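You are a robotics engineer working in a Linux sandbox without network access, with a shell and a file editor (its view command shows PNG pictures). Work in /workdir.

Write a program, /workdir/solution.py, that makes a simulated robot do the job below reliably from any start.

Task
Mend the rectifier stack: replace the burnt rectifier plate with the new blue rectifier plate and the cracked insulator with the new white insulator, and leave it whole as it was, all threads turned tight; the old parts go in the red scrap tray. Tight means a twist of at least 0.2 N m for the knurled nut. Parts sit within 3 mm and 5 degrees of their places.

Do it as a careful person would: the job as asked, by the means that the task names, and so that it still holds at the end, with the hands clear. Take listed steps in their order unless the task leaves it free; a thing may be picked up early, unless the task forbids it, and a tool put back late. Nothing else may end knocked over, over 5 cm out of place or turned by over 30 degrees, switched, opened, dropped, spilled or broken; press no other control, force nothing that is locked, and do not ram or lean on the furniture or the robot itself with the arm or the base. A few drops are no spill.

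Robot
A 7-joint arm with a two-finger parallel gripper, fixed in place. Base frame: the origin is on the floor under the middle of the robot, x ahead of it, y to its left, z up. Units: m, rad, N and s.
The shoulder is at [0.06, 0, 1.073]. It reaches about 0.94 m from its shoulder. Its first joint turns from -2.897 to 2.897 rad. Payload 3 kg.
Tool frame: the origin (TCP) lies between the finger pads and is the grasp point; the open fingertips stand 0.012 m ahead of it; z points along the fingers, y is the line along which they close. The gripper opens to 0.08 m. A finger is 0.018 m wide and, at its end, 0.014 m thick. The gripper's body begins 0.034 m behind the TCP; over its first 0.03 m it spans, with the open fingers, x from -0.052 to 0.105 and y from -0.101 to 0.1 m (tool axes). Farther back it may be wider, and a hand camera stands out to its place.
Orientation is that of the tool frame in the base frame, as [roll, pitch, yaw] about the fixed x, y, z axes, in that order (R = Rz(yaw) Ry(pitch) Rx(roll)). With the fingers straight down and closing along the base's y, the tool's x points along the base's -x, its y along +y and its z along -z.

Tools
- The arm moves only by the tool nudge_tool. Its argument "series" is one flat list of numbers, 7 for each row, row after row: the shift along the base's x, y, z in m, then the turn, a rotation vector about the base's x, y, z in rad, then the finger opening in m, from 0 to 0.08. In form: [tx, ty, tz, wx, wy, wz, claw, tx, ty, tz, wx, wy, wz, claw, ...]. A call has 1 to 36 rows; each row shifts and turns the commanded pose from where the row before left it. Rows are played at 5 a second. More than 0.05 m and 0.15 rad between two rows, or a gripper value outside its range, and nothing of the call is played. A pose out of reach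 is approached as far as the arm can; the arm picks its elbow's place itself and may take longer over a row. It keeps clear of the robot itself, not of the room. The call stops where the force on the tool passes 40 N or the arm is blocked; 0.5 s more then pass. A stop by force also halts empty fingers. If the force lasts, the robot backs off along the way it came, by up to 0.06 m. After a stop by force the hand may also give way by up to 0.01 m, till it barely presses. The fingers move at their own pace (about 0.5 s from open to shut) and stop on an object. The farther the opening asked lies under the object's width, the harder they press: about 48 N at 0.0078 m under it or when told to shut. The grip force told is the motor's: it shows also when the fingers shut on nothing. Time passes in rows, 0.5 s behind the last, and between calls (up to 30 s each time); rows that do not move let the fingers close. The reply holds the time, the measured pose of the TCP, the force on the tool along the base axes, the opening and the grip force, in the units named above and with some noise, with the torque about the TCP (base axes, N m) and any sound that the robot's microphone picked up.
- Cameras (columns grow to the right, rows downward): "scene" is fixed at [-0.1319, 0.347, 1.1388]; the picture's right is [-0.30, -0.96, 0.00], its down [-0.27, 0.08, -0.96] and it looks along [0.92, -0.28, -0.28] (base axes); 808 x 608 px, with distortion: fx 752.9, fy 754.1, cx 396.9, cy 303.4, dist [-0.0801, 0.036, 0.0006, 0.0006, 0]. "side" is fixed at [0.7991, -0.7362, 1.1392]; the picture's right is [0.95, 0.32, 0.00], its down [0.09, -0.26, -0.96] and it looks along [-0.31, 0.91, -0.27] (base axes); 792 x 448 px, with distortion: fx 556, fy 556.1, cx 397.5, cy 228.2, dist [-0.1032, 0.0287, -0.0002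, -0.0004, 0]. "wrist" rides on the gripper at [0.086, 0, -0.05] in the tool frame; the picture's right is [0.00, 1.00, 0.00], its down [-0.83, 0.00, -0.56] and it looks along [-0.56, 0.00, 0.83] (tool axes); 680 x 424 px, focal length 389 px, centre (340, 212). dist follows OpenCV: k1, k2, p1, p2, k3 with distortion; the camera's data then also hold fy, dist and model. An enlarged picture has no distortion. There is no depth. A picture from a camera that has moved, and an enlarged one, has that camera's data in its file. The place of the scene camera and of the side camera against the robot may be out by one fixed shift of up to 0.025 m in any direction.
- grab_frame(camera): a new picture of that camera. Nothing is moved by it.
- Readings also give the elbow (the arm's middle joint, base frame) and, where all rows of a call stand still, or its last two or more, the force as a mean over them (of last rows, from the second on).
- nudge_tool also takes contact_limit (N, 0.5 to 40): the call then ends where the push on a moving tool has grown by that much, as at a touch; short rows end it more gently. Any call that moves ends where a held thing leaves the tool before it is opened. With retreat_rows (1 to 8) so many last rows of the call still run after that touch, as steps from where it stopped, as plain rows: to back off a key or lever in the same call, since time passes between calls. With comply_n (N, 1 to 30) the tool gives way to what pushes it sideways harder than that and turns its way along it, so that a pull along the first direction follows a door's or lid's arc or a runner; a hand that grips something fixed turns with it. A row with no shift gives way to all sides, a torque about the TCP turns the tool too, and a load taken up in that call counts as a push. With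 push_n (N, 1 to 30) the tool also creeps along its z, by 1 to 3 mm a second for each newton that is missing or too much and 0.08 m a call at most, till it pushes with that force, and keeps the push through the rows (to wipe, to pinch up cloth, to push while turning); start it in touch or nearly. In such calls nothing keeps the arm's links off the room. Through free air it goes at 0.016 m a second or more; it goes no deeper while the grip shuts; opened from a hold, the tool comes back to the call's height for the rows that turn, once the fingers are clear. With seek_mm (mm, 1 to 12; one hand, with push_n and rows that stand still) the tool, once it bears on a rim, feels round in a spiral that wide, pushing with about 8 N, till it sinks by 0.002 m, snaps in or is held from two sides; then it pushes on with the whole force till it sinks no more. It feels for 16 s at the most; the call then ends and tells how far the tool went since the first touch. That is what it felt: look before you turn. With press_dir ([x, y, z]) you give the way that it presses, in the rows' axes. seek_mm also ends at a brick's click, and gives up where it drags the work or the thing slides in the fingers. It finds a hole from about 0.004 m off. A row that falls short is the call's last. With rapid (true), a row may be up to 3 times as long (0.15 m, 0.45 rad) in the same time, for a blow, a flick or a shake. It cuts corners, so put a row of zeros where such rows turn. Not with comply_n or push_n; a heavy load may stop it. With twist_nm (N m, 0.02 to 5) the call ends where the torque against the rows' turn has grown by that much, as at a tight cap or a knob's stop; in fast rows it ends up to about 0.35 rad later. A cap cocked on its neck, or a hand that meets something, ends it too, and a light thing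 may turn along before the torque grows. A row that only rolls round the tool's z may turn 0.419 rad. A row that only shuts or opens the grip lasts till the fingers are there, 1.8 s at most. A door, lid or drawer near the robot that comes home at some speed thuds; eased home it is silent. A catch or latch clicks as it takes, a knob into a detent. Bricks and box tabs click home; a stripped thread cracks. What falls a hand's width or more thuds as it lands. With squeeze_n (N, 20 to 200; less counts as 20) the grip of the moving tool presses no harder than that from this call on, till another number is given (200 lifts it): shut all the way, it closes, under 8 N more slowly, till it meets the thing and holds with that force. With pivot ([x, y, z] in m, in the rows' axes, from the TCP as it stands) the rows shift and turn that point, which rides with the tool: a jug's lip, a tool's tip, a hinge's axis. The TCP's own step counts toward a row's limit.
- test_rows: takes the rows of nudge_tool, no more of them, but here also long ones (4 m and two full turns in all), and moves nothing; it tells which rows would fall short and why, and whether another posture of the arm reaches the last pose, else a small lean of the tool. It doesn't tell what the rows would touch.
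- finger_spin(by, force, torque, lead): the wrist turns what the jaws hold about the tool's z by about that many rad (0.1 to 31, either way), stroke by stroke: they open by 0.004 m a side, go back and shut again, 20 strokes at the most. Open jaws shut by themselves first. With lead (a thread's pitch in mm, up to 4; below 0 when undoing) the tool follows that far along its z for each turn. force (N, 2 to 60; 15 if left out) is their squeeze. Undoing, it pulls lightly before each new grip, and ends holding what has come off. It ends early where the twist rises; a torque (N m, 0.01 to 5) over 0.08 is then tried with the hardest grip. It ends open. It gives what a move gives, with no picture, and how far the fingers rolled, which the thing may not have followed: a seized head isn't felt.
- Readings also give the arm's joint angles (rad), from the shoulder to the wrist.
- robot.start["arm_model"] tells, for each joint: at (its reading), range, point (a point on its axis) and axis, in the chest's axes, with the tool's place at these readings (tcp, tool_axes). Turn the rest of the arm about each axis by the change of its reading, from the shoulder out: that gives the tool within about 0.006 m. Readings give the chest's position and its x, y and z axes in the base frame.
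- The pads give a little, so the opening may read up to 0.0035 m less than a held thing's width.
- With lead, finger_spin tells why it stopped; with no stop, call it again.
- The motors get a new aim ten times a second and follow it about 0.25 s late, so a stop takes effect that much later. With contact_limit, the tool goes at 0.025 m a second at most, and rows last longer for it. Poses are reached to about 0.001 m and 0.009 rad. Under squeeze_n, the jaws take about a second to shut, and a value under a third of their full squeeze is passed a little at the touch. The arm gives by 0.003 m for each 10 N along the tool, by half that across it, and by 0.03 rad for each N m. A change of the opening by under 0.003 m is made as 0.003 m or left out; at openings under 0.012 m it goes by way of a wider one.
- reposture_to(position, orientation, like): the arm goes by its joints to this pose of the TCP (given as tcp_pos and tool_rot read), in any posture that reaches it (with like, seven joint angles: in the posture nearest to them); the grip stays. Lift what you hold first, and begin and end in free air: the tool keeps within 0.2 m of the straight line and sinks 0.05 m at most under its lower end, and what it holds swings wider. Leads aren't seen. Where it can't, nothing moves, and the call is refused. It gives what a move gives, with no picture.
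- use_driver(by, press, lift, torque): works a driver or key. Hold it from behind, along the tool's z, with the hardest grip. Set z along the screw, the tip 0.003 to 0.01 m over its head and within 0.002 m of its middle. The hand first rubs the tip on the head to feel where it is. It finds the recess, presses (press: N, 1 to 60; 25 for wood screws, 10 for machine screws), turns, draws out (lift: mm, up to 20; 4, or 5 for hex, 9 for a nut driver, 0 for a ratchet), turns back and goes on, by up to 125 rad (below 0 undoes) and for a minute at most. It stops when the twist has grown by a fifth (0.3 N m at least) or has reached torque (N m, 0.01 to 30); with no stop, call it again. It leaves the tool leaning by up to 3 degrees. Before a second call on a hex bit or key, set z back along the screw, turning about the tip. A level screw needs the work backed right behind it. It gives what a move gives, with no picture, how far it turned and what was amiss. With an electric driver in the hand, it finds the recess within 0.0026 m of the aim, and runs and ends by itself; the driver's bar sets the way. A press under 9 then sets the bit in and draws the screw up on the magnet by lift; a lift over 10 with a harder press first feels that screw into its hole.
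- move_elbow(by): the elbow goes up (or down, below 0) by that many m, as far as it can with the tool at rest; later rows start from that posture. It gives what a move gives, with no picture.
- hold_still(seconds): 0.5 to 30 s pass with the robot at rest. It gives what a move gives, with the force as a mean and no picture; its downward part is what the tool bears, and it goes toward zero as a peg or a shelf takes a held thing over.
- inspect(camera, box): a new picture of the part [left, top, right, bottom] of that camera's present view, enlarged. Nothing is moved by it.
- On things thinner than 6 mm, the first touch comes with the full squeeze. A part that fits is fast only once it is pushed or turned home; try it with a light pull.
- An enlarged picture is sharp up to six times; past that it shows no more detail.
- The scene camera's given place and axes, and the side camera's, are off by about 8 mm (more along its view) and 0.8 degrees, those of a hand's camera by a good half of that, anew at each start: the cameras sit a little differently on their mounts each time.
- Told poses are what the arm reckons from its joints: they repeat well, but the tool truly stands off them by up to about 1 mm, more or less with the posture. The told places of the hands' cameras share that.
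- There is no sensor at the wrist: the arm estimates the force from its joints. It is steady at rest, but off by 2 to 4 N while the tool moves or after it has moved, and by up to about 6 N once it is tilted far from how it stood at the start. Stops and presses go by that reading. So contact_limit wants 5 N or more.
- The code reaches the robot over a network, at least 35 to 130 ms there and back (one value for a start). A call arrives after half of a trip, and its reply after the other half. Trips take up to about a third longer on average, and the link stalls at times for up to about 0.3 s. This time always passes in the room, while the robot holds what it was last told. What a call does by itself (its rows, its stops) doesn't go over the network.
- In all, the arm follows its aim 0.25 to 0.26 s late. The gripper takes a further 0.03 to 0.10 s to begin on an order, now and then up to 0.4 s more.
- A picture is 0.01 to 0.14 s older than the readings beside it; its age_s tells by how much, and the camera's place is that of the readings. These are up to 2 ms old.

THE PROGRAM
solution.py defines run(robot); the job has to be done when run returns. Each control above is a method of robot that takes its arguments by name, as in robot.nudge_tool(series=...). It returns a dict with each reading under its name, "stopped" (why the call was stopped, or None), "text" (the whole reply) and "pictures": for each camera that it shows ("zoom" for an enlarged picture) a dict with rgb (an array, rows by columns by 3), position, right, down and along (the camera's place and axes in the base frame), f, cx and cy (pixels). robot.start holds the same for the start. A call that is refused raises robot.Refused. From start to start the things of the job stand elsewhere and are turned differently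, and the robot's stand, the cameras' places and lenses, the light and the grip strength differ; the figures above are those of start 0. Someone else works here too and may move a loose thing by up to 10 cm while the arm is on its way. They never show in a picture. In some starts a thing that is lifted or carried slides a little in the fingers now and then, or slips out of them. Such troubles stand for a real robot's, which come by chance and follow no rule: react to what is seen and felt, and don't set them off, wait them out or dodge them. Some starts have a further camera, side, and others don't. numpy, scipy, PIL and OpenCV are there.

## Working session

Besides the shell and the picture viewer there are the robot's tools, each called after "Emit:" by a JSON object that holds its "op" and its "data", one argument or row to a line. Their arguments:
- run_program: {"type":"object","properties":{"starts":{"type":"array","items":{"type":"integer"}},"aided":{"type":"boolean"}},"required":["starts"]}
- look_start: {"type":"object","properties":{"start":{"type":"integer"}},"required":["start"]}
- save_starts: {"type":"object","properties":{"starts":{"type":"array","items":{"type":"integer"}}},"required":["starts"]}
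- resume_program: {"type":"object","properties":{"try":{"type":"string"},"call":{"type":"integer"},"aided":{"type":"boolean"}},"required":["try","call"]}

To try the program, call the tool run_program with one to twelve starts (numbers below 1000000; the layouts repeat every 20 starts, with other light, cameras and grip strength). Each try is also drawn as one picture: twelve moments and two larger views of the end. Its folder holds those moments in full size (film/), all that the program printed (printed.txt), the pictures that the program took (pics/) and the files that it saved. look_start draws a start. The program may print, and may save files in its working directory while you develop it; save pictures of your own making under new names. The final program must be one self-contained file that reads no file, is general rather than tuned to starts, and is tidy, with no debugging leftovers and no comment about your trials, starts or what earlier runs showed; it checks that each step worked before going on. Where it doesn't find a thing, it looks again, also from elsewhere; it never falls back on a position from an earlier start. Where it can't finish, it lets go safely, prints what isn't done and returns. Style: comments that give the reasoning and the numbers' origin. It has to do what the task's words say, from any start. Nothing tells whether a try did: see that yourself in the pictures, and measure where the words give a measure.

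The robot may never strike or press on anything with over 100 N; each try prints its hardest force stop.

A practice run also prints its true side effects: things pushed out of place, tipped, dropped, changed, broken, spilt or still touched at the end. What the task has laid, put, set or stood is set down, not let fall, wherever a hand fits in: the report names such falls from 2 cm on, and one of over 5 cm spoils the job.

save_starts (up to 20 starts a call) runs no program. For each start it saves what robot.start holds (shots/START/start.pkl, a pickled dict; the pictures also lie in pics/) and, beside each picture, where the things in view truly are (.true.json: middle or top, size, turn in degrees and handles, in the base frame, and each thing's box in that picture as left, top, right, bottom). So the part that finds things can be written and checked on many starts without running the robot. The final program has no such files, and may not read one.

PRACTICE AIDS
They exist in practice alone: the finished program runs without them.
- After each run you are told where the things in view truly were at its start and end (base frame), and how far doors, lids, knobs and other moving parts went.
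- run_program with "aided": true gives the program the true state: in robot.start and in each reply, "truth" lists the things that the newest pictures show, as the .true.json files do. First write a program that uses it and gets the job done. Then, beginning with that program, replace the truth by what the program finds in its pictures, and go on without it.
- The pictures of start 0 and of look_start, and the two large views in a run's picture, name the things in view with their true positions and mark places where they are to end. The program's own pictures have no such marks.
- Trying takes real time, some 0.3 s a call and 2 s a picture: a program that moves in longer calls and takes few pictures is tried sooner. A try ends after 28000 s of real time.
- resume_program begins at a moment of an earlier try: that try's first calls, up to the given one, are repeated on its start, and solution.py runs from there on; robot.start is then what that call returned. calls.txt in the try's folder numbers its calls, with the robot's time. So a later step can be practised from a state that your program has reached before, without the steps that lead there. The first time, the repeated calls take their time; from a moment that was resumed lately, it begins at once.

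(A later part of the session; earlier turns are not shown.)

View /workdir/v/a.png

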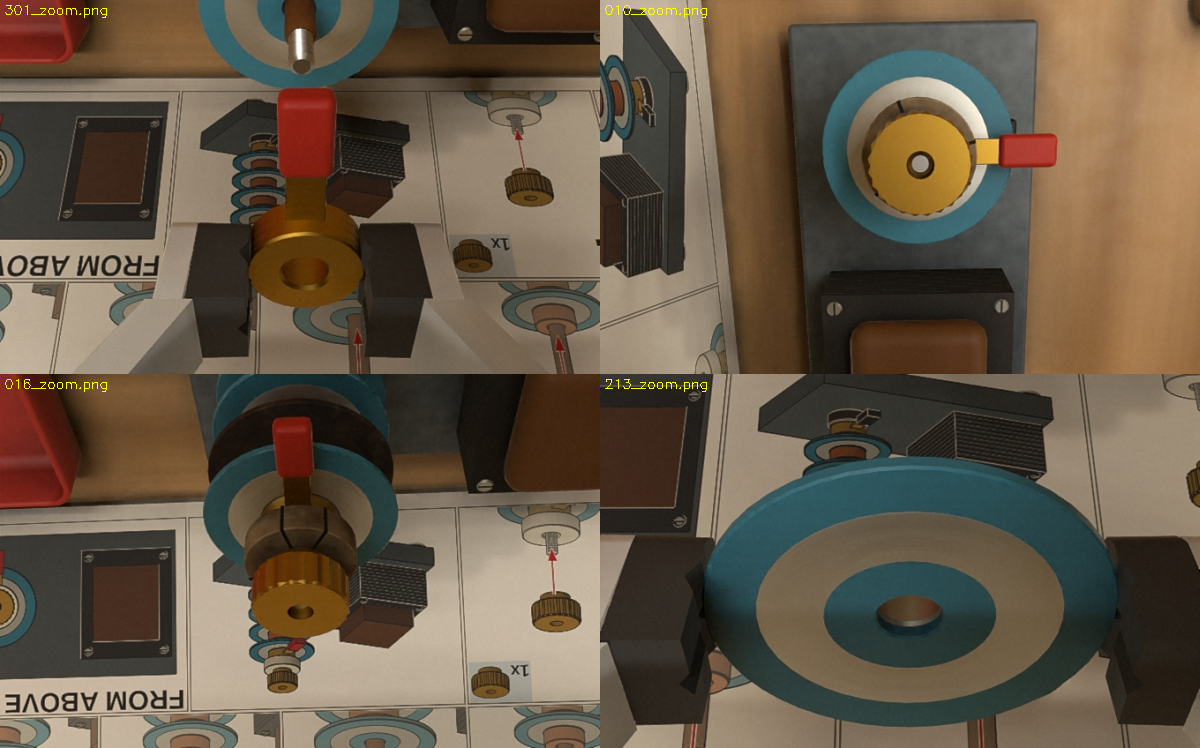

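```bash
cd /workdir && ls && wc -l src/*.py && cat src/a_head.py
```

```text
S.py
build.py
e1.py
e2.py
e3.py
ed.py
explib.py
io_.py
lay.py
lg.sh
mont.py
o0
o1
pics
pr.sh
rp.py
runs
shots
solution.py
sp.sh
src
start0
t1.py
t10.py
t11.py
t12.py
t13.py
t14.py
t2.py
t3.py
t4.py
t5.py
t6.py
t7.py
t8.py
t9.py
tw.py
v
vis0.py
x1.py
x2.py
x3.py
x4.py
  151 src/a_head.py
  303 src/b_vision.py
  191 src/c_arm.py
  618 src/d_job.py
   69 src/dbg.py
 1332 total
"""Mend the rectifier stack.

The stack is taken apart down to the burnt plate; the old parts go into the scrap tray and the good
ones onto bare bench. Then it is built up again with the new parts and the nut is turned tight.
Every part is looked for just before it is gripped and looked at again after it is let go, so a
part that was moved or has slipped is found and fetched anew.

Lengths are in metres and angles in radians, except in tables that are marked as millimetres.
"""
import itertools
from contextlib import suppress
from dataclasses import dataclass, replace
from functools import cached_property

import cv2
import numpy as np
from scipy.ndimage import map_coordinates
from scipy.optimize import least_squares, minimize
from scipy.spatial.transform import Rotation

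MM = 1e-3
TURN = 2 * np.pi
UP = np.array([0.0, 0.0, 1.0])


class Mishap(Exception):
    """A step went wrong in a way that another attempt may put right."""


class Unfinished(Exception):
    """The job cannot go on."""


# ------------------------------------------------------------------------------------------------
# The things of the job. Their sizes and colours are measured in enlarged pictures of them.
# ------------------------------------------------------------------------------------------------

class Shape:
    """A round thing. Its profile runs from the bore over the top and down the rim, as pairs of
    radius and height (0 at the top) in millimetres; each inner corner shows as a circle."""

    def __init__(self, height, profile):
        self.height = height * MM
        self.profile = np.array(profile) * MM
        self.radius = self.profile[:, 0].max()
        self.circles = [r for r, z in self.profile[1:-1] if z > -MM]


def washer(radius, height, rim, bore=4.35, chamfer=0.5, painted=()):
    """A chamfered ring; under a rim lower than its height it has a narrower hub. In millimetres."""
    top = [(r, 0) for r in (bore + chamfer, *painted, radius - chamfer)]
    return Shape(height, [(bore, -rim), (bore, -chamfer), *top, (radius, -chamfer),
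                          (radius, chamfer - rim), (radius - chamfer, -rim)])


NUT = Shape(15, [(3.35, -10), (3.35, 0), (11.6, 0), (12.3, -0.7), (12.3, -9.3), (11.6, -10)])
STUD_END = Shape(12, [(0, 0), (1.95, 0), (3, -1.05), (3, -12)])  # the bare thread over the sleeve
INSULATOR = washer(15, 8, rim=8)
SPACER = washer(11, 8, rim=8)  # the lug's ring has the same shape
BLUE_PLATE = washer(27, 9, rim=2, chamfer=0.3, painted=(11.2, 20))
BURNT_PLATE = washer(27, 9, rim=2, chamfer=0.3)
PLATE_RIM = Shape(9, BURNT_PLATE.profile[2:] / MM)  # what shows of a plate with parts on top of it

# Heights over the bench.
NUT_TOP = 126.5 * MM
STUD_TOP = 124.3 * MM
PLATE_TOPS = np.array([61.3, 78.3, 95.3]) * MM  # the plates that can be the uppermost one
PITCH = 1.0 * MM  # M6
NUT_TURNS = 6.5  # from the start of its thread to its seat

# Boxes round the stud, as seen from the unit's front: left, right, front, back, top.
UNIT_BASE = np.array([-120, 40.5, -47, 47, 18]) * MM
TRANSFORMER = np.array([-116, -56.5, -35.7, 35.7, 53.5]) * MM
COIL = np.array([-106, -66, -26, 26, 70]) * MM
PLATES = np.array([-27, 27, -38, 27, 112]) * MM  # with the lugs' tabs in front
STUD = np.array([-12, 12, -12, 12, 127]) * MM  # with the nut
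# The lug's tab, likewise round the top of its ring.
LUG_SLEEVE = np.array([-4.4, 4.4, -36.8, -23, -2.7]) * MM
LUG_NECK = np.array([-3, 3, -23, -11, -3.4]) * MM
# The tray's floor and walls round its middle; it is long from front to back.
TRAY_FLOOR = np.array([-47, 47, -77, 77, 4]) * MM
TRAY_WALLS = np.array([[-50, -47, -80, 80, 28], [47, 50, -80, 80, 28],
                       [-50, 50, -80, -77, 28], [-50, 50, 77, 80, 28]]) * MM


@dataclass(eq=False)
class Part:
    name: str
    shape: Shape
    seat: float  # height of its top over the bench when it sits in the stack
    hue: tuple  # log red/green and log blue/green, less those of the bench top
    stacked: bool = True  # whether it is on the stud
    top: np.ndarray = None  # middle of its top face where it lies loose and is known
    yaw: float = None  # the lug only: the direction from its tab to its ring


# ------------------------------------------------------------------------------------------------
# Geometry
# ------------------------------------------------------------------------------------------------

def unit(vectors):
    return vectors / np.linalg.norm(vectors, axis=-1, keepdims=True)


def wrap(angle):
    return (angle + np.pi) % (2 * np.pi) - np.pi


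def heading(yaw):
    """The level direction(s) at that angle from the base's x."""
    return np.stack([np.cos(yaw), np.sin(yaw), np.zeros_like(yaw)], -1)


def facing(yaw):
    """Rows: right, back and up for someone who looks towards yaw."""
    return np.array([heading(yaw - np.pi / 2), heading(yaw), UP])


def at_height(point, z):
    return np.array([point[0], point[1], z])


def apart(a, b):
    """Distance as seen from above."""
    return np.linalg.norm((a - b)[..., :2], axis=-1)


def level_grid(centre, reach, cell):
    steps = np.arange(-round(reach / cell), round(reach / cell) + 1) * cell
    x, y = np.meshgrid(steps, steps)
    return centre + np.stack([x, y, np.zeros_like(x)], -1)


def beside(box, points):
    """How far points, in the box's axes, lie outside its footprint (negative inside)."""
    x, y = points[..., 0], points[..., 1]
    return np.maximum(np.maximum(box[0] - x, x - box[1]), np.maximum(box[2] - y, y - box[3]))


def meet(origins, directions):
    """The point nearest to all of these lines of sight, and the distance of the worst one."""
    across = np.array([np.eye(3) - np.outer(d, d) for d in unit(np.array(directions))])
    point = np.linalg.lstsq(across.sum(0), np.einsum("nij,nj->i", across, origins), rcond=None)[0]
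    return point, np.linalg.norm(np.einsum("nij,nj->ni", across, point - origins), axis=1).max()


def hand(yaw, lean=0.0):
    """Fingers down and the camera looking towards yaw; a positive lean lifts the camera's side."""
    return Rotation.from_euler("ZY", [yaw, np.pi + lean])
```

```bash
cd /workdir && cat src/b_vision.py
```

```text
# ------------------------------------------------------------------------------------------------
# Pictures
# ------------------------------------------------------------------------------------------------

def tint(rgb):
    """Log red/green, log blue/green and half the log brightness. Light and colour cast only add a
    constant to these; the 8 grey levels keep the grain of dark pixels from counting."""
    log = np.log(np.asarray(rgb, np.float32) + 8)
    return np.stack([log[..., 0] - log[..., 1], log[..., 2] - log[..., 1], log[..., 1] / 2], -1)


class View:
    """A picture and its camera. mount corrects the told pose: shift and turn in the camera's axes."""

    def __init__(self, picture, mount=np.zeros(6)):
        told = Rotation.from_matrix(np.array([picture[k] for k in ("right", "down", "along")]).T)
        self.picture = picture
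        self.rgb = np.asarray(picture["rgb"])
        self.size = np.array(self.rgb.shape[1::-1])
        self.place = np.array(picture["position"]) + told.apply(mount[:3])
        self.axes = (told * Rotation.from_rotvec(mount[3:])).as_matrix()
        self.focal = np.array([picture["f"], picture.get("fy") or picture["f"]], float)
        self.centre = np.array([picture["cx"], picture["cy"]]) - 0.5  # told from the pixel's corner
        self.k1, self.k2 = (0, 0) if picture.get("dist") is None else picture["dist"][:2]

    def bulge(self, xy):
        r2 = np.minimum((xy ** 2).sum(-1, keepdims=True), 1.0)
        return 1 + self.k1 * r2 + self.k2 * r2 ** 2

    def project(self, points):
        local = (points - self.place) @ self.axes
        xy = local[..., :2] / np.maximum(local[..., 2:], MM)
        return xy * self.bulge(xy) * self.focal + self.centre

    def rays(self, pixels):
        seen = xy = (pixels - self.centre) / self.focal
        for _ in range(3):
            xy = seen / self.bulge(xy)
        return unit(np.concatenate([xy, np.ones_like(xy[..., :1])], -1) @ self.axes.T)

    def slide_to(self, points, z):
        """The points at height z that look the same from here."""
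        sight = points - self.place
        return self.place + sight * (z - self.place[2]) / np.minimum(sight[..., 2:], -MM)

    def shows(self, points):
        pixels = self.project(points)
        return ((pixels >= 0) & (pixels <= self.size - 1)).all(-1)

    def sample(self, layer, grid):
        return cv2.remap(layer, self.project(grid).astype(np.float32), None, cv2.INTER_LINEAR,
                         borderMode=cv2.BORDER_REPLICATE)

    @cached_property
    def tints(self):
        return tint(cv2.GaussianBlur(self.rgb, (0, 0), 1.0))

    @cached_property
    def edges(self):
        return edge_field(self.rgb)

    def edge_match(self, points, tangents):
        """For each point: near 1 on an edge along its tangent, 0 on none, near -1 on one across."""
        pixels = self.project(points)
        step = unit(self.project(points + 0.1 * MM * tangents) - pixels)
        field = map_coordinates(self.edges, np.moveaxis(pixels[..., ::-1], -1, 0), order=1)
        return (field * (step[..., 1] + 1j * step[..., 0]) ** 2).real


def edge_field(rgb):
    """Edges as complex numbers. The angle is doubled, so it does not matter which side is darker;
    the size levels off at 1 well above the grain (2.5 grey levels a pixel)."""
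    smooth = cv2.GaussianBlur(rgb.astype(np.float32), (0, 0), 1.2)
    slope = (cv2.Sobel(smooth, -1, 1, 0) + 1j * cv2.Sobel(smooth, -1, 0, 1)) / 8
    strength = np.sqrt((abs(slope) ** 2).sum(-1)) + 1e-6
    return (slope ** 2).sum(-1) / strength / (strength + 2.5)


def sketch_stack(steepness):
    """The whole stack as seen from a direction whose sine of elevation is steepness: offsets to the
    right and up from the middle of its top plate, 3 mm apart, and the tints there."""
    teal, steel, soot = (62, 112, 120), (120, 100, 78), (38, 27, 21)
    copper, brass, beige = (95, 40, 14), (140, 90, 18), (105, 78, 52)
    drums = [(10.5, 28, 36, (80, 52, 12))]  # radius, foot and top in millimetres, colour
    for foot, rim, face in ((36, teal, steel), (53, teal, steel), (70, soot, soot), (87, teal, steel)):
        drums += [(27, foot + 6, foot + 9, rim), (20, foot + 9, foot + 9, face),
                  (11, foot + 9, foot + 20, copper)]
    drums[-1:] = [(10.5, 96, 104, brass), (15, 104, 112, beige), (12.3, 117, 127, brass)]
    canvas = np.zeros((140, 60, 3), np.uint8)
    for radius, foot, top, colour in drums:
        for z in range(foot, top + 1):
            middle = (30, 60 - (z - 96) * np.sqrt(1 - steepness ** 2))
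            cv2.ellipse(canvas, (middle, (2 * radius, 2 * radius * steepness), 0), colour, -1)
    rows, columns = 3 * np.array(np.nonzero(canvas[::3, ::3].any(-1)))
    return np.stack([columns - 30, 60 - rows], -1) * MM, tint(canvas[rows, columns])


def spot_stack(view, seen_from=None):
    """Where the stack's top plate roughly is, and how well the sketch correlates there.

    seen_from, another camera's place and its guess, keeps the search within 5 cm of that line of
    sight, away from the stacks drawn on the leaflet."""
    red = view.tints[..., 0]
    teal = (red < 0) & (cv2.morphologyEx(-red, cv2.MORPH_TOPHAT, np.ones((25, 25))) > 0.3)
    rows, columns = np.nonzero(cv2.dilate(teal.astype(np.uint8), np.ones((51, 51)))[::2, ::2])
    if not len(rows):
        return None, 0.0
    ahead = view.place + view.rays(2.0 * np.stack([columns, rows], -1))
    # Work benches are 0.65 to 0.85 m high.
    points = np.vstack([view.slide_to(ahead, z + PLATE_TOPS[-1]) for z in np.arange(0.65, 0.86, 0.02)])
    if seen_from:
        place, guess = seen_from
        points = points[np.linalg.norm(np.cross(points - place, unit(guess - place)), axis=1) < 0.05]
    twelfths = np.round(12 * unit(view.place - points)[:, 2])
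    best = None, 0.0
    for twelfth in np.unique(twelfths[twelfths > 0]):
        offsets, model = sketch_stack(twelfth / 12)
        model = unit((model - model.mean(0)).ravel())
        alike = points[twelfths == twelfth]
        for batch in np.array_split(alike, len(alike) // 2000 + 1):
            sight = unit(batch - view.place)
            right = unit(np.cross(sight, UP))
            pixels = view.project(batch)[:, None]
            spans = view.project(batch[:, None] + MM * np.stack([right, np.cross(right, sight)], 1))
            spots = (pixels + offsets / MM @ (spans - pixels)).astype(np.float32)
            seen = cv2.remap(view.tints, spots, None, cv2.INTER_NEAREST, borderMode=cv2.BORDER_REPLICATE)
            seen = (seen - seen.mean(1, keepdims=True)).reshape(len(batch), -1)
            # The added variance keeps plain patches from correlating by chance.
            scores = seen @ model / np.sqrt((seen ** 2).sum(1) + 0.01 * len(offsets))
            if scores.max() > best[1]:
                best = batch[scores.argmax()], scores.max()
    return best


def calibrate(pictures, marks):
    """The hand camera's mount error, and the places of the features that gave it.

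    The camera sits some 4 mm off its told place, while a part has 0.35 mm of play on the stud. The
    right correction is the one that makes the two rays to each matched feature cross. Far features
    hardly tell a shift from a turn, so marks, pairs of a picture and the pixel of one near point,
    count tenfold."""
    sift = cv2.SIFT_create(2000, contrastThreshold=0.02, enable_precise_upscale=True)
    features = [sift.detectAndCompute(cv2.cvtColor(p["rgb"], cv2.COLOR_RGB2GRAY), None) for p in pictures]
    usable = [i for i, (keys, _) in enumerate(features) if len(keys) > 1]
    pairs = []
    for i, j in itertools.combinations(usable, 2):
        matches = [a for a, b in cv2.BFMatcher().knnMatch(features[i][1], features[j][1], k=2)
                   if a.distance < 0.7 * b.distance]
        pixels = [(features[i][0][m.queryIdx].pt, features[j][0][m.trainIdx].pt) for m in matches]
        pairs.append((i, j, np.reshape(pixels, (-1, 2, 2))))

    def misses(mount):
        views = [View(p, mount) for p in pictures]
        for i, j, pixels in pairs:
            a, b = views[i].rays(pixels[:, 0]), views[j].rays(pixels[:, 1])
            normals = np.cross([a, b], unit(views[j].place - views[i].place))
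            yield views[i].focal[0] * (normals[0] * b).sum(1) / np.sqrt((normals ** 2).sum((0, 2)))

    def mark_misses(mount):
        views = [View(picture, mount) for picture, _ in marks]
        rays = np.array([view.rays(pixel) for view, (_, pixel) in zip(views, marks)])
        places = np.array([view.place for view in views])
        return 10 * pictures[0]["f"] * (unit(meet(places, rays)[0] - places) - rays)

    mount = np.zeros(6)
    for gate in (30, 4, 1):  # in pixels: false matches drop out as the fit gets better
        pairs = [(i, j, pixels[abs(miss) < gate]) for (i, j, pixels), miss in zip(pairs, misses(mount))]
        if sum(len(pixels) for _, _, pixels in pairs) < 60:
            raise Mishap("too few features are in view to calibrate the hand camera")
        mount = least_squares(lambda m: np.concatenate(list(misses(m))), mount, loss="cauchy",
                              f_scale=gate / 4, x_scale=3 * MM).x
    if marks:
        mount = least_squares(lambda m: np.concatenate([*misses(m), *mark_misses(m)]), mount, x_scale=3 * MM).x
    dbg("mount", mount * 1e3, np.concatenate(list(misses(mount))).std())  #DBG
    views = [View(p, mount) for p in pictures]
    return mount, np.array([meet([views[i].place, views[j].place], [views[i].rays(a), views[j].rays(b)])[0]
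                            for i, j, pixels in pairs for a, b in pixels])


def find_slope(points):
    """The steep plane that most of the points lie in (a point and the upward normal), or None."""
    best, most = None, 40  # fewer points than that may share a plane by chance
    if len(points) > most:
        for a, b, c in np.random.default_rng(0).choice(points, (500, 3)):
            normal = np.cross(b - a, c - a)
            if np.linalg.norm(normal) > 1e-4:
                normal = unit(normal) * np.sign(normal[2])
                count = (abs((points - a) @ normal) < 2 * MM).sum()
                if count > most and normal[2] < 0.9:
                    best, most = (a, normal), count
    return best


def find_rings(view, shape, centre, reach):
    """Places at centre's height, within reach of it, that show the circles of the shape's top; the
    most distinct one comes first."""
    cell = max(0.3 * MM, 0.7 * np.linalg.norm(centre - view.place) / view.focal[0])
    around = level_grid(np.zeros(3), shape.radius + 2 * cell, cell)
    margin = len(around) // 2
    grid = level_grid(centre, reach + margin * cell, cell)
    field = edge_field(view.sample(view.rgb, grid)) * view.shows(grid)
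    circles = [np.clip(1 - abs(apart(around, 0) - r) / cell, 0, 1) for r in shape.circles]
    model = np.mean([c / c.sum() for c in circles], 0) * np.exp(2j * np.arctan2(around[..., 1], around[..., 0]))
    match = sum(cv2.matchTemplate(half(field).astype(np.float32), half(model).astype(np.float32), cv2.TM_CCORR)
                for half in (np.real, np.imag))
    peaks = (match == cv2.dilate(match, np.ones((margin, margin)))) & (match > 0.1)
    return grid[margin:-margin, margin:-margin][peaks][np.argsort(-match[peaks])]


def outline(view, shape, top, tilt=Rotation.identity()):
    """The shape's circles where the camera can see them: offsets from top, tangents and weights.
    A silhouette counts twice as much as a crease between two faces that both show."""
    out = tilt.apply(heading(np.arange(64) * 2 * np.pi / 64))
    axis = tilt.apply(UP)
    radii, heights = shape.profile.T[..., None, None]
    offsets = radii[1:-1] * out + heights[1:-1] * axis
    normals = np.diff(radii, axis=0) * axis - np.diff(heights, axis=0) * out
    sight = view.place - top - offsets
    faces = sum((n * sight).sum(-1) > 0 for n in (normals[:-1], normals[1:]))
    tangents = np.broadcast_to(np.cross(axis, out), offsets.shape)
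    return offsets[faces > 0], tangents[faces > 0], 1 / faces[faces > 0]


def best_outline(view, shape, tops, tilt=Rotation.identity()):
    """The one of these nearby places where the shape's outline lies best on edges, and its match."""
    tops = np.reshape(tops, (-1, 3))
    offsets, tangents, weights = outline(view, shape, tops.mean(0), tilt)
    match = np.average(view.edge_match(tops[:, None] + offsets, tangents), 1, weights)
    return tops[match.argmax()], match.max()


def climb(match, count):
    """The nearest peak of a function of count numbers, scaled like millimetres, and its height."""
    simplex = np.vstack([np.zeros(count), 0.2 * np.eye(count)])
    found = minimize(lambda x: -match(x), simplex[0], method="Nelder-Mead",
                     options={"initial_simplex": simplex, "xatol": 0.01, "fatol": 1e-3})
    return found.x, -found.fun


# An outline matches by 0.5 to 0.85 where the thing is, and by under 0.3 on anything else.
SEEN = 0.36


def fit_level(view, shape, guess, reach=0.0):
    """The top of a shape that lies level at the height of guess, and its outline's match."""
    rings = find_rings(view, shape, guess, reach)[:2] if reach else []
    top, _ = max((best_outline(view, shape, level_grid(start, 1.2 * MM, 0.2 * MM)) for start in (guess, *rings)),
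                 key=lambda found: found[1])
    shift, match = climb(lambda x: best_outline(view, shape, top + MM * np.append(x, 0))[1], 2)
    return top + MM * np.append(shift, 0), match


def fit_held(view, shape, guess, hinge):
    """The top of a shape in the fingers, its tilt about the line between the pads, and its match.
    Its distance follows from the size it appears in."""
    top, _ = max((fit_level(view, shape, guess + dz * MM * UP, 8 * MM) for dz in (1.5, 0, -1.5, -3, -4.5)),
                 key=lambda found: found[1])
    # A unit of each of the four numbers moves the outline by about a millimetre.
    shifts = MM * np.array([[1, 0, 0], [0, 1, 0], 0.07 / shape.radius * unit(top - view.place)])
    turn = MM / shape.radius
    x, match = climb(lambda x: best_outline(view, shape, top + x[:3] @ shifts,
                                            Rotation.from_rotvec(x[3] * turn * hinge))[1], 4)
    return top + x[:3] @ shifts, x[3] * turn, match


def fit_yaw(views, boxes, origin):
    """The yaw about origin at which the top edges of the boxes match best, and that match."""
    points, tangents = [], []
    for left, right, front, back, top in boxes:
        corners = np.array([[left, front, top], [right, front, top], [right, back, top], [left, back, top]])
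        for a, b in zip(corners, np.roll(corners, 1, 0)):
            along = np.linspace(a, b, round(apart(a, b) / MM))[1:-1]
            points += list(along)
            tangents += [unit(b - a)] * len(along)
    yaws = np.radians(np.arange(-180, 180, 0.25))
    points, tangents = np.array(points), np.array(tangents)
    match = [np.mean([view.edge_match(origin + points @ axes, tangents @ axes) for view in views])
             for axes in map(facing, yaws)]
    return yaws[np.argmax(match)], max(match)


def find_tray(view, centre, wood):
    """The middle and yaw of the red tray on the bench round centre, or None unless all of it shows."""
    cell, height = 1.5 * MM, TRAY_WALLS[0, 4]
    grid = level_grid(centre + UP * height / 2, 0.4, cell)
    shown = view.shows(grid)
    red = shown & (view.sample(view.tints, grid)[..., 0] - wood[0] > 0.5)  # the tray is 1.1 redder
    red = cv2.morphologyEx(red.astype(np.uint8), cv2.MORPH_OPEN, np.ones((3, 3)))
    border = cv2.dilate((~shown).astype(np.uint8), np.ones((3, 3)))
    for contour in cv2.findContours(red, cv2.RETR_EXTERNAL, cv2.CHAIN_APPROX_NONE)[0]:
        middle, sides, angle = cv2.minAreaRect(contour)
        cut_off = border[contour[:, 0, 1], contour[:, 0, 0]].sum() > 10
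        if not cut_off and 0.09 < min(sides) * cell < 0.135 and 0.15 < max(sides) * cell < 0.2:
            dbg("tray", np.array(sides) * cell)  #DBG
            middle = grid[0, 0] + np.append(middle, 0) * cell
            yaw = np.radians(angle + (0 if sides[0] > sides[1] else 90))
            # Seen at a slant, the far rim sticks out more than the near foot; take that off.
            corners = np.array(list(itertools.product(TRAY_FLOOR[:2], TRAY_FLOOR[2:4], (-height / 2, height / 2))))
            seen = (view.slide_to(middle + corners @ facing(yaw), middle[2]) - middle) @ facing(yaw).T
            return at_height(middle - (seen.min(0) + seen.max(0)) / 2 @ facing(yaw), centre[2]), yaw
    return None
```

```bash
cd /workdir && cat src/c_arm.py
```

```text
# ------------------------------------------------------------------------------------------------
# The robot
# ------------------------------------------------------------------------------------------------

FINGERTIP = 12.5 * MM  # ahead of the TCP
PALM = 34 * MM  # behind the TCP
TOUCH = 6  # N; the force reading is off by up to 4 N while the arm moves
SWING = 2.6  # the last joint turns 2.86 either way from its middle; the rest is left for the elbow


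def hand_points(opening):
    """Points on the gripper's outside in the tool's axes, from its description (in millimetres)."""
    gap = opening / MM / 2
    square = [(x, y) for x in np.linspace(-1, 1, 5) for y in np.linspace(0, 1, 6) if abs(x) == 1 or y in (0, 1)]
    fingers = [(x * half, side * (gap + y * thick), z) for x, y in square for side in (-1, 1)
               for z, half, thick in ((12, 5.5, 14), (6, 9, 14), (-5, 9, 15), (-14, 10, 20), (-25, 10, 26))]
    palm = [(x * half, y, z) for z, half in ((-34, 20), (-44, 32), (-70, 32), (-100, 32))
            for x in (-1, 0, 1) for y in range(-102, 103, 12)]
    wrist = [(x, y, z) for x, first in ((-52, -44), (52, -104))
             for y in range(-50, 51, 20) for z in range(first, -220, -20)]
    camera = [(x, y, z) for x, z in ((45, -42), (65, -42), (85, -42), (105, -42), (105, -70)) for y in (-22, 0, 22)]
    return np.array([*fingers, *palm, *wrist, *camera]) * MM


class Arm:
    """Moves by the measured pose, and notices when a held part is gone."""

    def __init__(self, robot):
        self.robot = robot
        self.reading = start = robot.start
        self.shoulder = start["chest position"] + start["arm_model"]["point"][1] @ np.array(start["chest axes"])
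        self.mid_roll = np.mean(start["arm_model"]["range"][6])
        self.claw = min(start["grip_width"], 0.08)
        self.held_width = None
        self.unloaded = np.array(start["force"])  # the force reading when last in free air

    @property
    def push(self):
        """The force that the surroundings put on the tool."""
        return self.reading["force"] - self.unloaded

    @property
    def pos(self):
        return np.array(self.reading["tcp_pos"])

    @property
    def rot(self):
        return Rotation.from_euler("xyz", self.reading["tool_rot"])

    @property
    def yaw(self):
        x, y, _ = self.rot.apply([0, 1, 0])
        return self.unwound(np.arctan2(-x, y), self.pos)

    @property
    def lean(self):
        return np.arcsin(self.rot.apply([1, 0, 0])[2])

    def bearing(self, pos):
        return np.arctan2(pos[..., 1] - self.shoulder[1], pos[..., 0] - self.shoulder[0])

    def mid_yaw(self, pos):
        """The hand's yaw there with the last joint in the middle of its range."""
        return self.bearing(pos) - self.mid_roll

    def unwound(self, yaw, pos):
        return self.mid_yaw(pos) + wrap(yaw - self.mid_yaw(pos))

    def spans(self, pos, rot):
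        """Whether the arm is long enough. By its model the sixth joint lies 0.207 m behind the TCP
        and 0.088 m beside the tool's axis, and gets 0.719 m from the shoulder; 7 mm are kept spare."""
        local = (self.shoulder - pos) @ rot.as_matrix()
        return np.hypot(apart(local, 0) - 0.088, local[..., 2] + 0.207) < 0.712

    def reaches(self, pos, yaw, lean):
        return self.spans(pos, hand(yaw, lean)) & (abs(wrap(yaw - self.mid_yaw(pos))) < SWING)

    def within_reach(self, pos, yaw, lean=0.0):
        """pos, or the nearest place towards the shoulder that the arm gets to."""
        line = np.linspace(pos, at_height(self.shoulder, pos[2]), 800)
        return line[self.spans(line, hand(yaw, lean)).argmax()]

    def play(self, steps, **options):
        """Plays rows of shift and turn; tells whether they ran to their end."""
        for first in range(0, len(steps), 36):
            series = [float(x) for step in steps[first:first + 36] for x in (*step, self.claw)]
            self.reading = self.robot.nudge_tool(series=series, **options)
            stopped = self.reading["stopped"] or ""
            if self.held_width and ("left the tool" in stopped or self.reading["grip_width"] < self.held_width - 4 * MM):
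                self.held_width = None
                raise Mishap("it slipped out of the fingers")
            if stopped:
                return False
        return True

    def shift(self, by, step=0.04, **options):
        count = int(np.linalg.norm(by) / step) + 1
        return self.play([(*(by / count), 0, 0, 0)] * count, **options)

    def go(self, pos, yaw, lean=0.0):
        """A move through free air, turning the way round that the last joint allows. It is straight,
        except where the leaning hand has to swerve towards the shoulder to stay within reach."""
        start, end = np.array([*self.pos, self.yaw, self.lean]), np.array([*pos, self.unwound(yaw, pos), lean])
        askew = (self.rot.inv() * hand(*start[3:])).as_rotvec()
        count = int(max(np.linalg.norm((end - start)[:3]) / 0.04, np.linalg.norm((end - start)[3:]) / 0.12,
                        np.linalg.norm(askew) / 0.02)) + 1
        path = np.linspace(start, end, count + 1)
        places = [self.pos, *(self.within_reach(pose[:3], *pose[3:]) for pose in path[1:-1]), pos]
        rots = [hand(*pose[3:]) for pose in path]
        steps = [(*shift, *((b * a.inv()).as_rotvec() + a.apply(askew) / count))
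                 for shift, a, b in zip(np.diff(places, axis=0), rots, rots[1:])]
        if not self.play(steps) or np.linalg.norm(pos - self.pos) > 0.01:
            raise Mishap("the arm did not get where it was sent")
        self.unloaded = np.array(self.reading["force"])

    def steer(self, over):
        """A sideways step back above that point, since friction leaves the arm up to a millimetre
        off its aim. Where the stud pushes sideways, the step is the arm's give under that push."""
        if apart(self.push, 0) > 3.5:
            return at_height(0.15 * MM * self.push, 0)
        return at_height(0.7 * (over - self.pos), 0)

    def centre(self, over, tolerance):
        for _ in range(3):
            if apart(over, self.pos) > tolerance:
                self.shift(self.steer(over))

    def feel_to(self, z, over=None, step=1.5 * MM, stage=1.0):
        """Goes up or down to height z; tells whether it got there without meeting anything.

        With over, it steers back above that point after each stage of the way. The force reading is
        noisy in motion, so a touch is two stops at one height, or a push that lasts at rest."""
        way = np.sign(z - self.pos[2])
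        stopped_at = np.inf
        for _ in range(25):
            left = way * (z - self.pos[2])
            if left < 0.8 * MM:
                return True
            aside = np.zeros(3) if over is None else self.steer(over)
            ran = self.shift(aside + way * min(left, stage) * UP, step, contact_limit=TOUCH)
            if -way * self.push[2] > 4.5:
                self.shift(0.3 * MM * self.push[2] * UP)  # takes the arm's give back
                break
            if not ran:
                if abs(self.pos[2] - stopped_at) < 0.6 * MM:
                    break
                stopped_at, step = self.pos[2], min(step, 1.5 * MM)
        return False

    def open(self, width):
        self.claw, self.held_width = min(width, 0.08), None
        self.play([np.zeros(6)])

    def spin(self, angle, **options):
        """Turns the nut clockwise stroke by stroke in the hardest grip; returns how far it got."""
        lead = float(np.sign(angle) * PITCH / MM)
        self.reading = self.robot.finger_spin(by=float(angle), force=60, lead=lead, **options)
        self.claw, self.held_width = self.reading["grip_width"], None
        return abs(self.reading["fingers rolled"])

    def grip(self, width):
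        """Asks for an opening just over the stud's 8 mm, so that fingers which have lost their part
        do not shut on the stud. The pads give, so the reading may be 3.5 mm under the width."""
        self.claw = 9 * MM
        self.play([np.zeros(6)], squeeze_n=40)
        if not width - 4 * MM < self.reading["grip_width"] < width + 1.5 * MM:
            raise Mishap("the fingers did not close on it properly")
        self.held_width = self.reading["grip_width"]


class HandCamera:
    def __init__(self, robot, arm):
        self.robot, self.arm = robot, arm
        self.mount = np.zeros(6)
        self.first = robot.start["pictures"]["wrist"], arm.pos, arm.rot

    def look(self):
        return View(self.robot.grab_frame(camera="wrist")["pictures"]["wrist"], self.mount)

    def zoom(self, point, radius):
        """An enlarged picture of what lies within radius of the point."""
        picture, pos, rot = self.first
        whole = View(picture, self.mount)
        point = pos + (rot * self.arm.rot.inv()).apply(point - self.arm.pos)  # as seen from the first pose
        share = 2 * radius * whole.focal[1] / abs((point - whole.place) @ whole.axes[:, 2]) / whole.size[1]
        half = whole.size / 2 * np.clip(share, 1 / 6, 1)
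        middle = np.clip(whole.project(point), half, whole.size - half)
        box = [round(x) for x in (*(middle - half), *(middle + half))]
        return View(self.robot.inspect(camera="wrist", box=box)["pictures"]["zoom"], self.mount)
```

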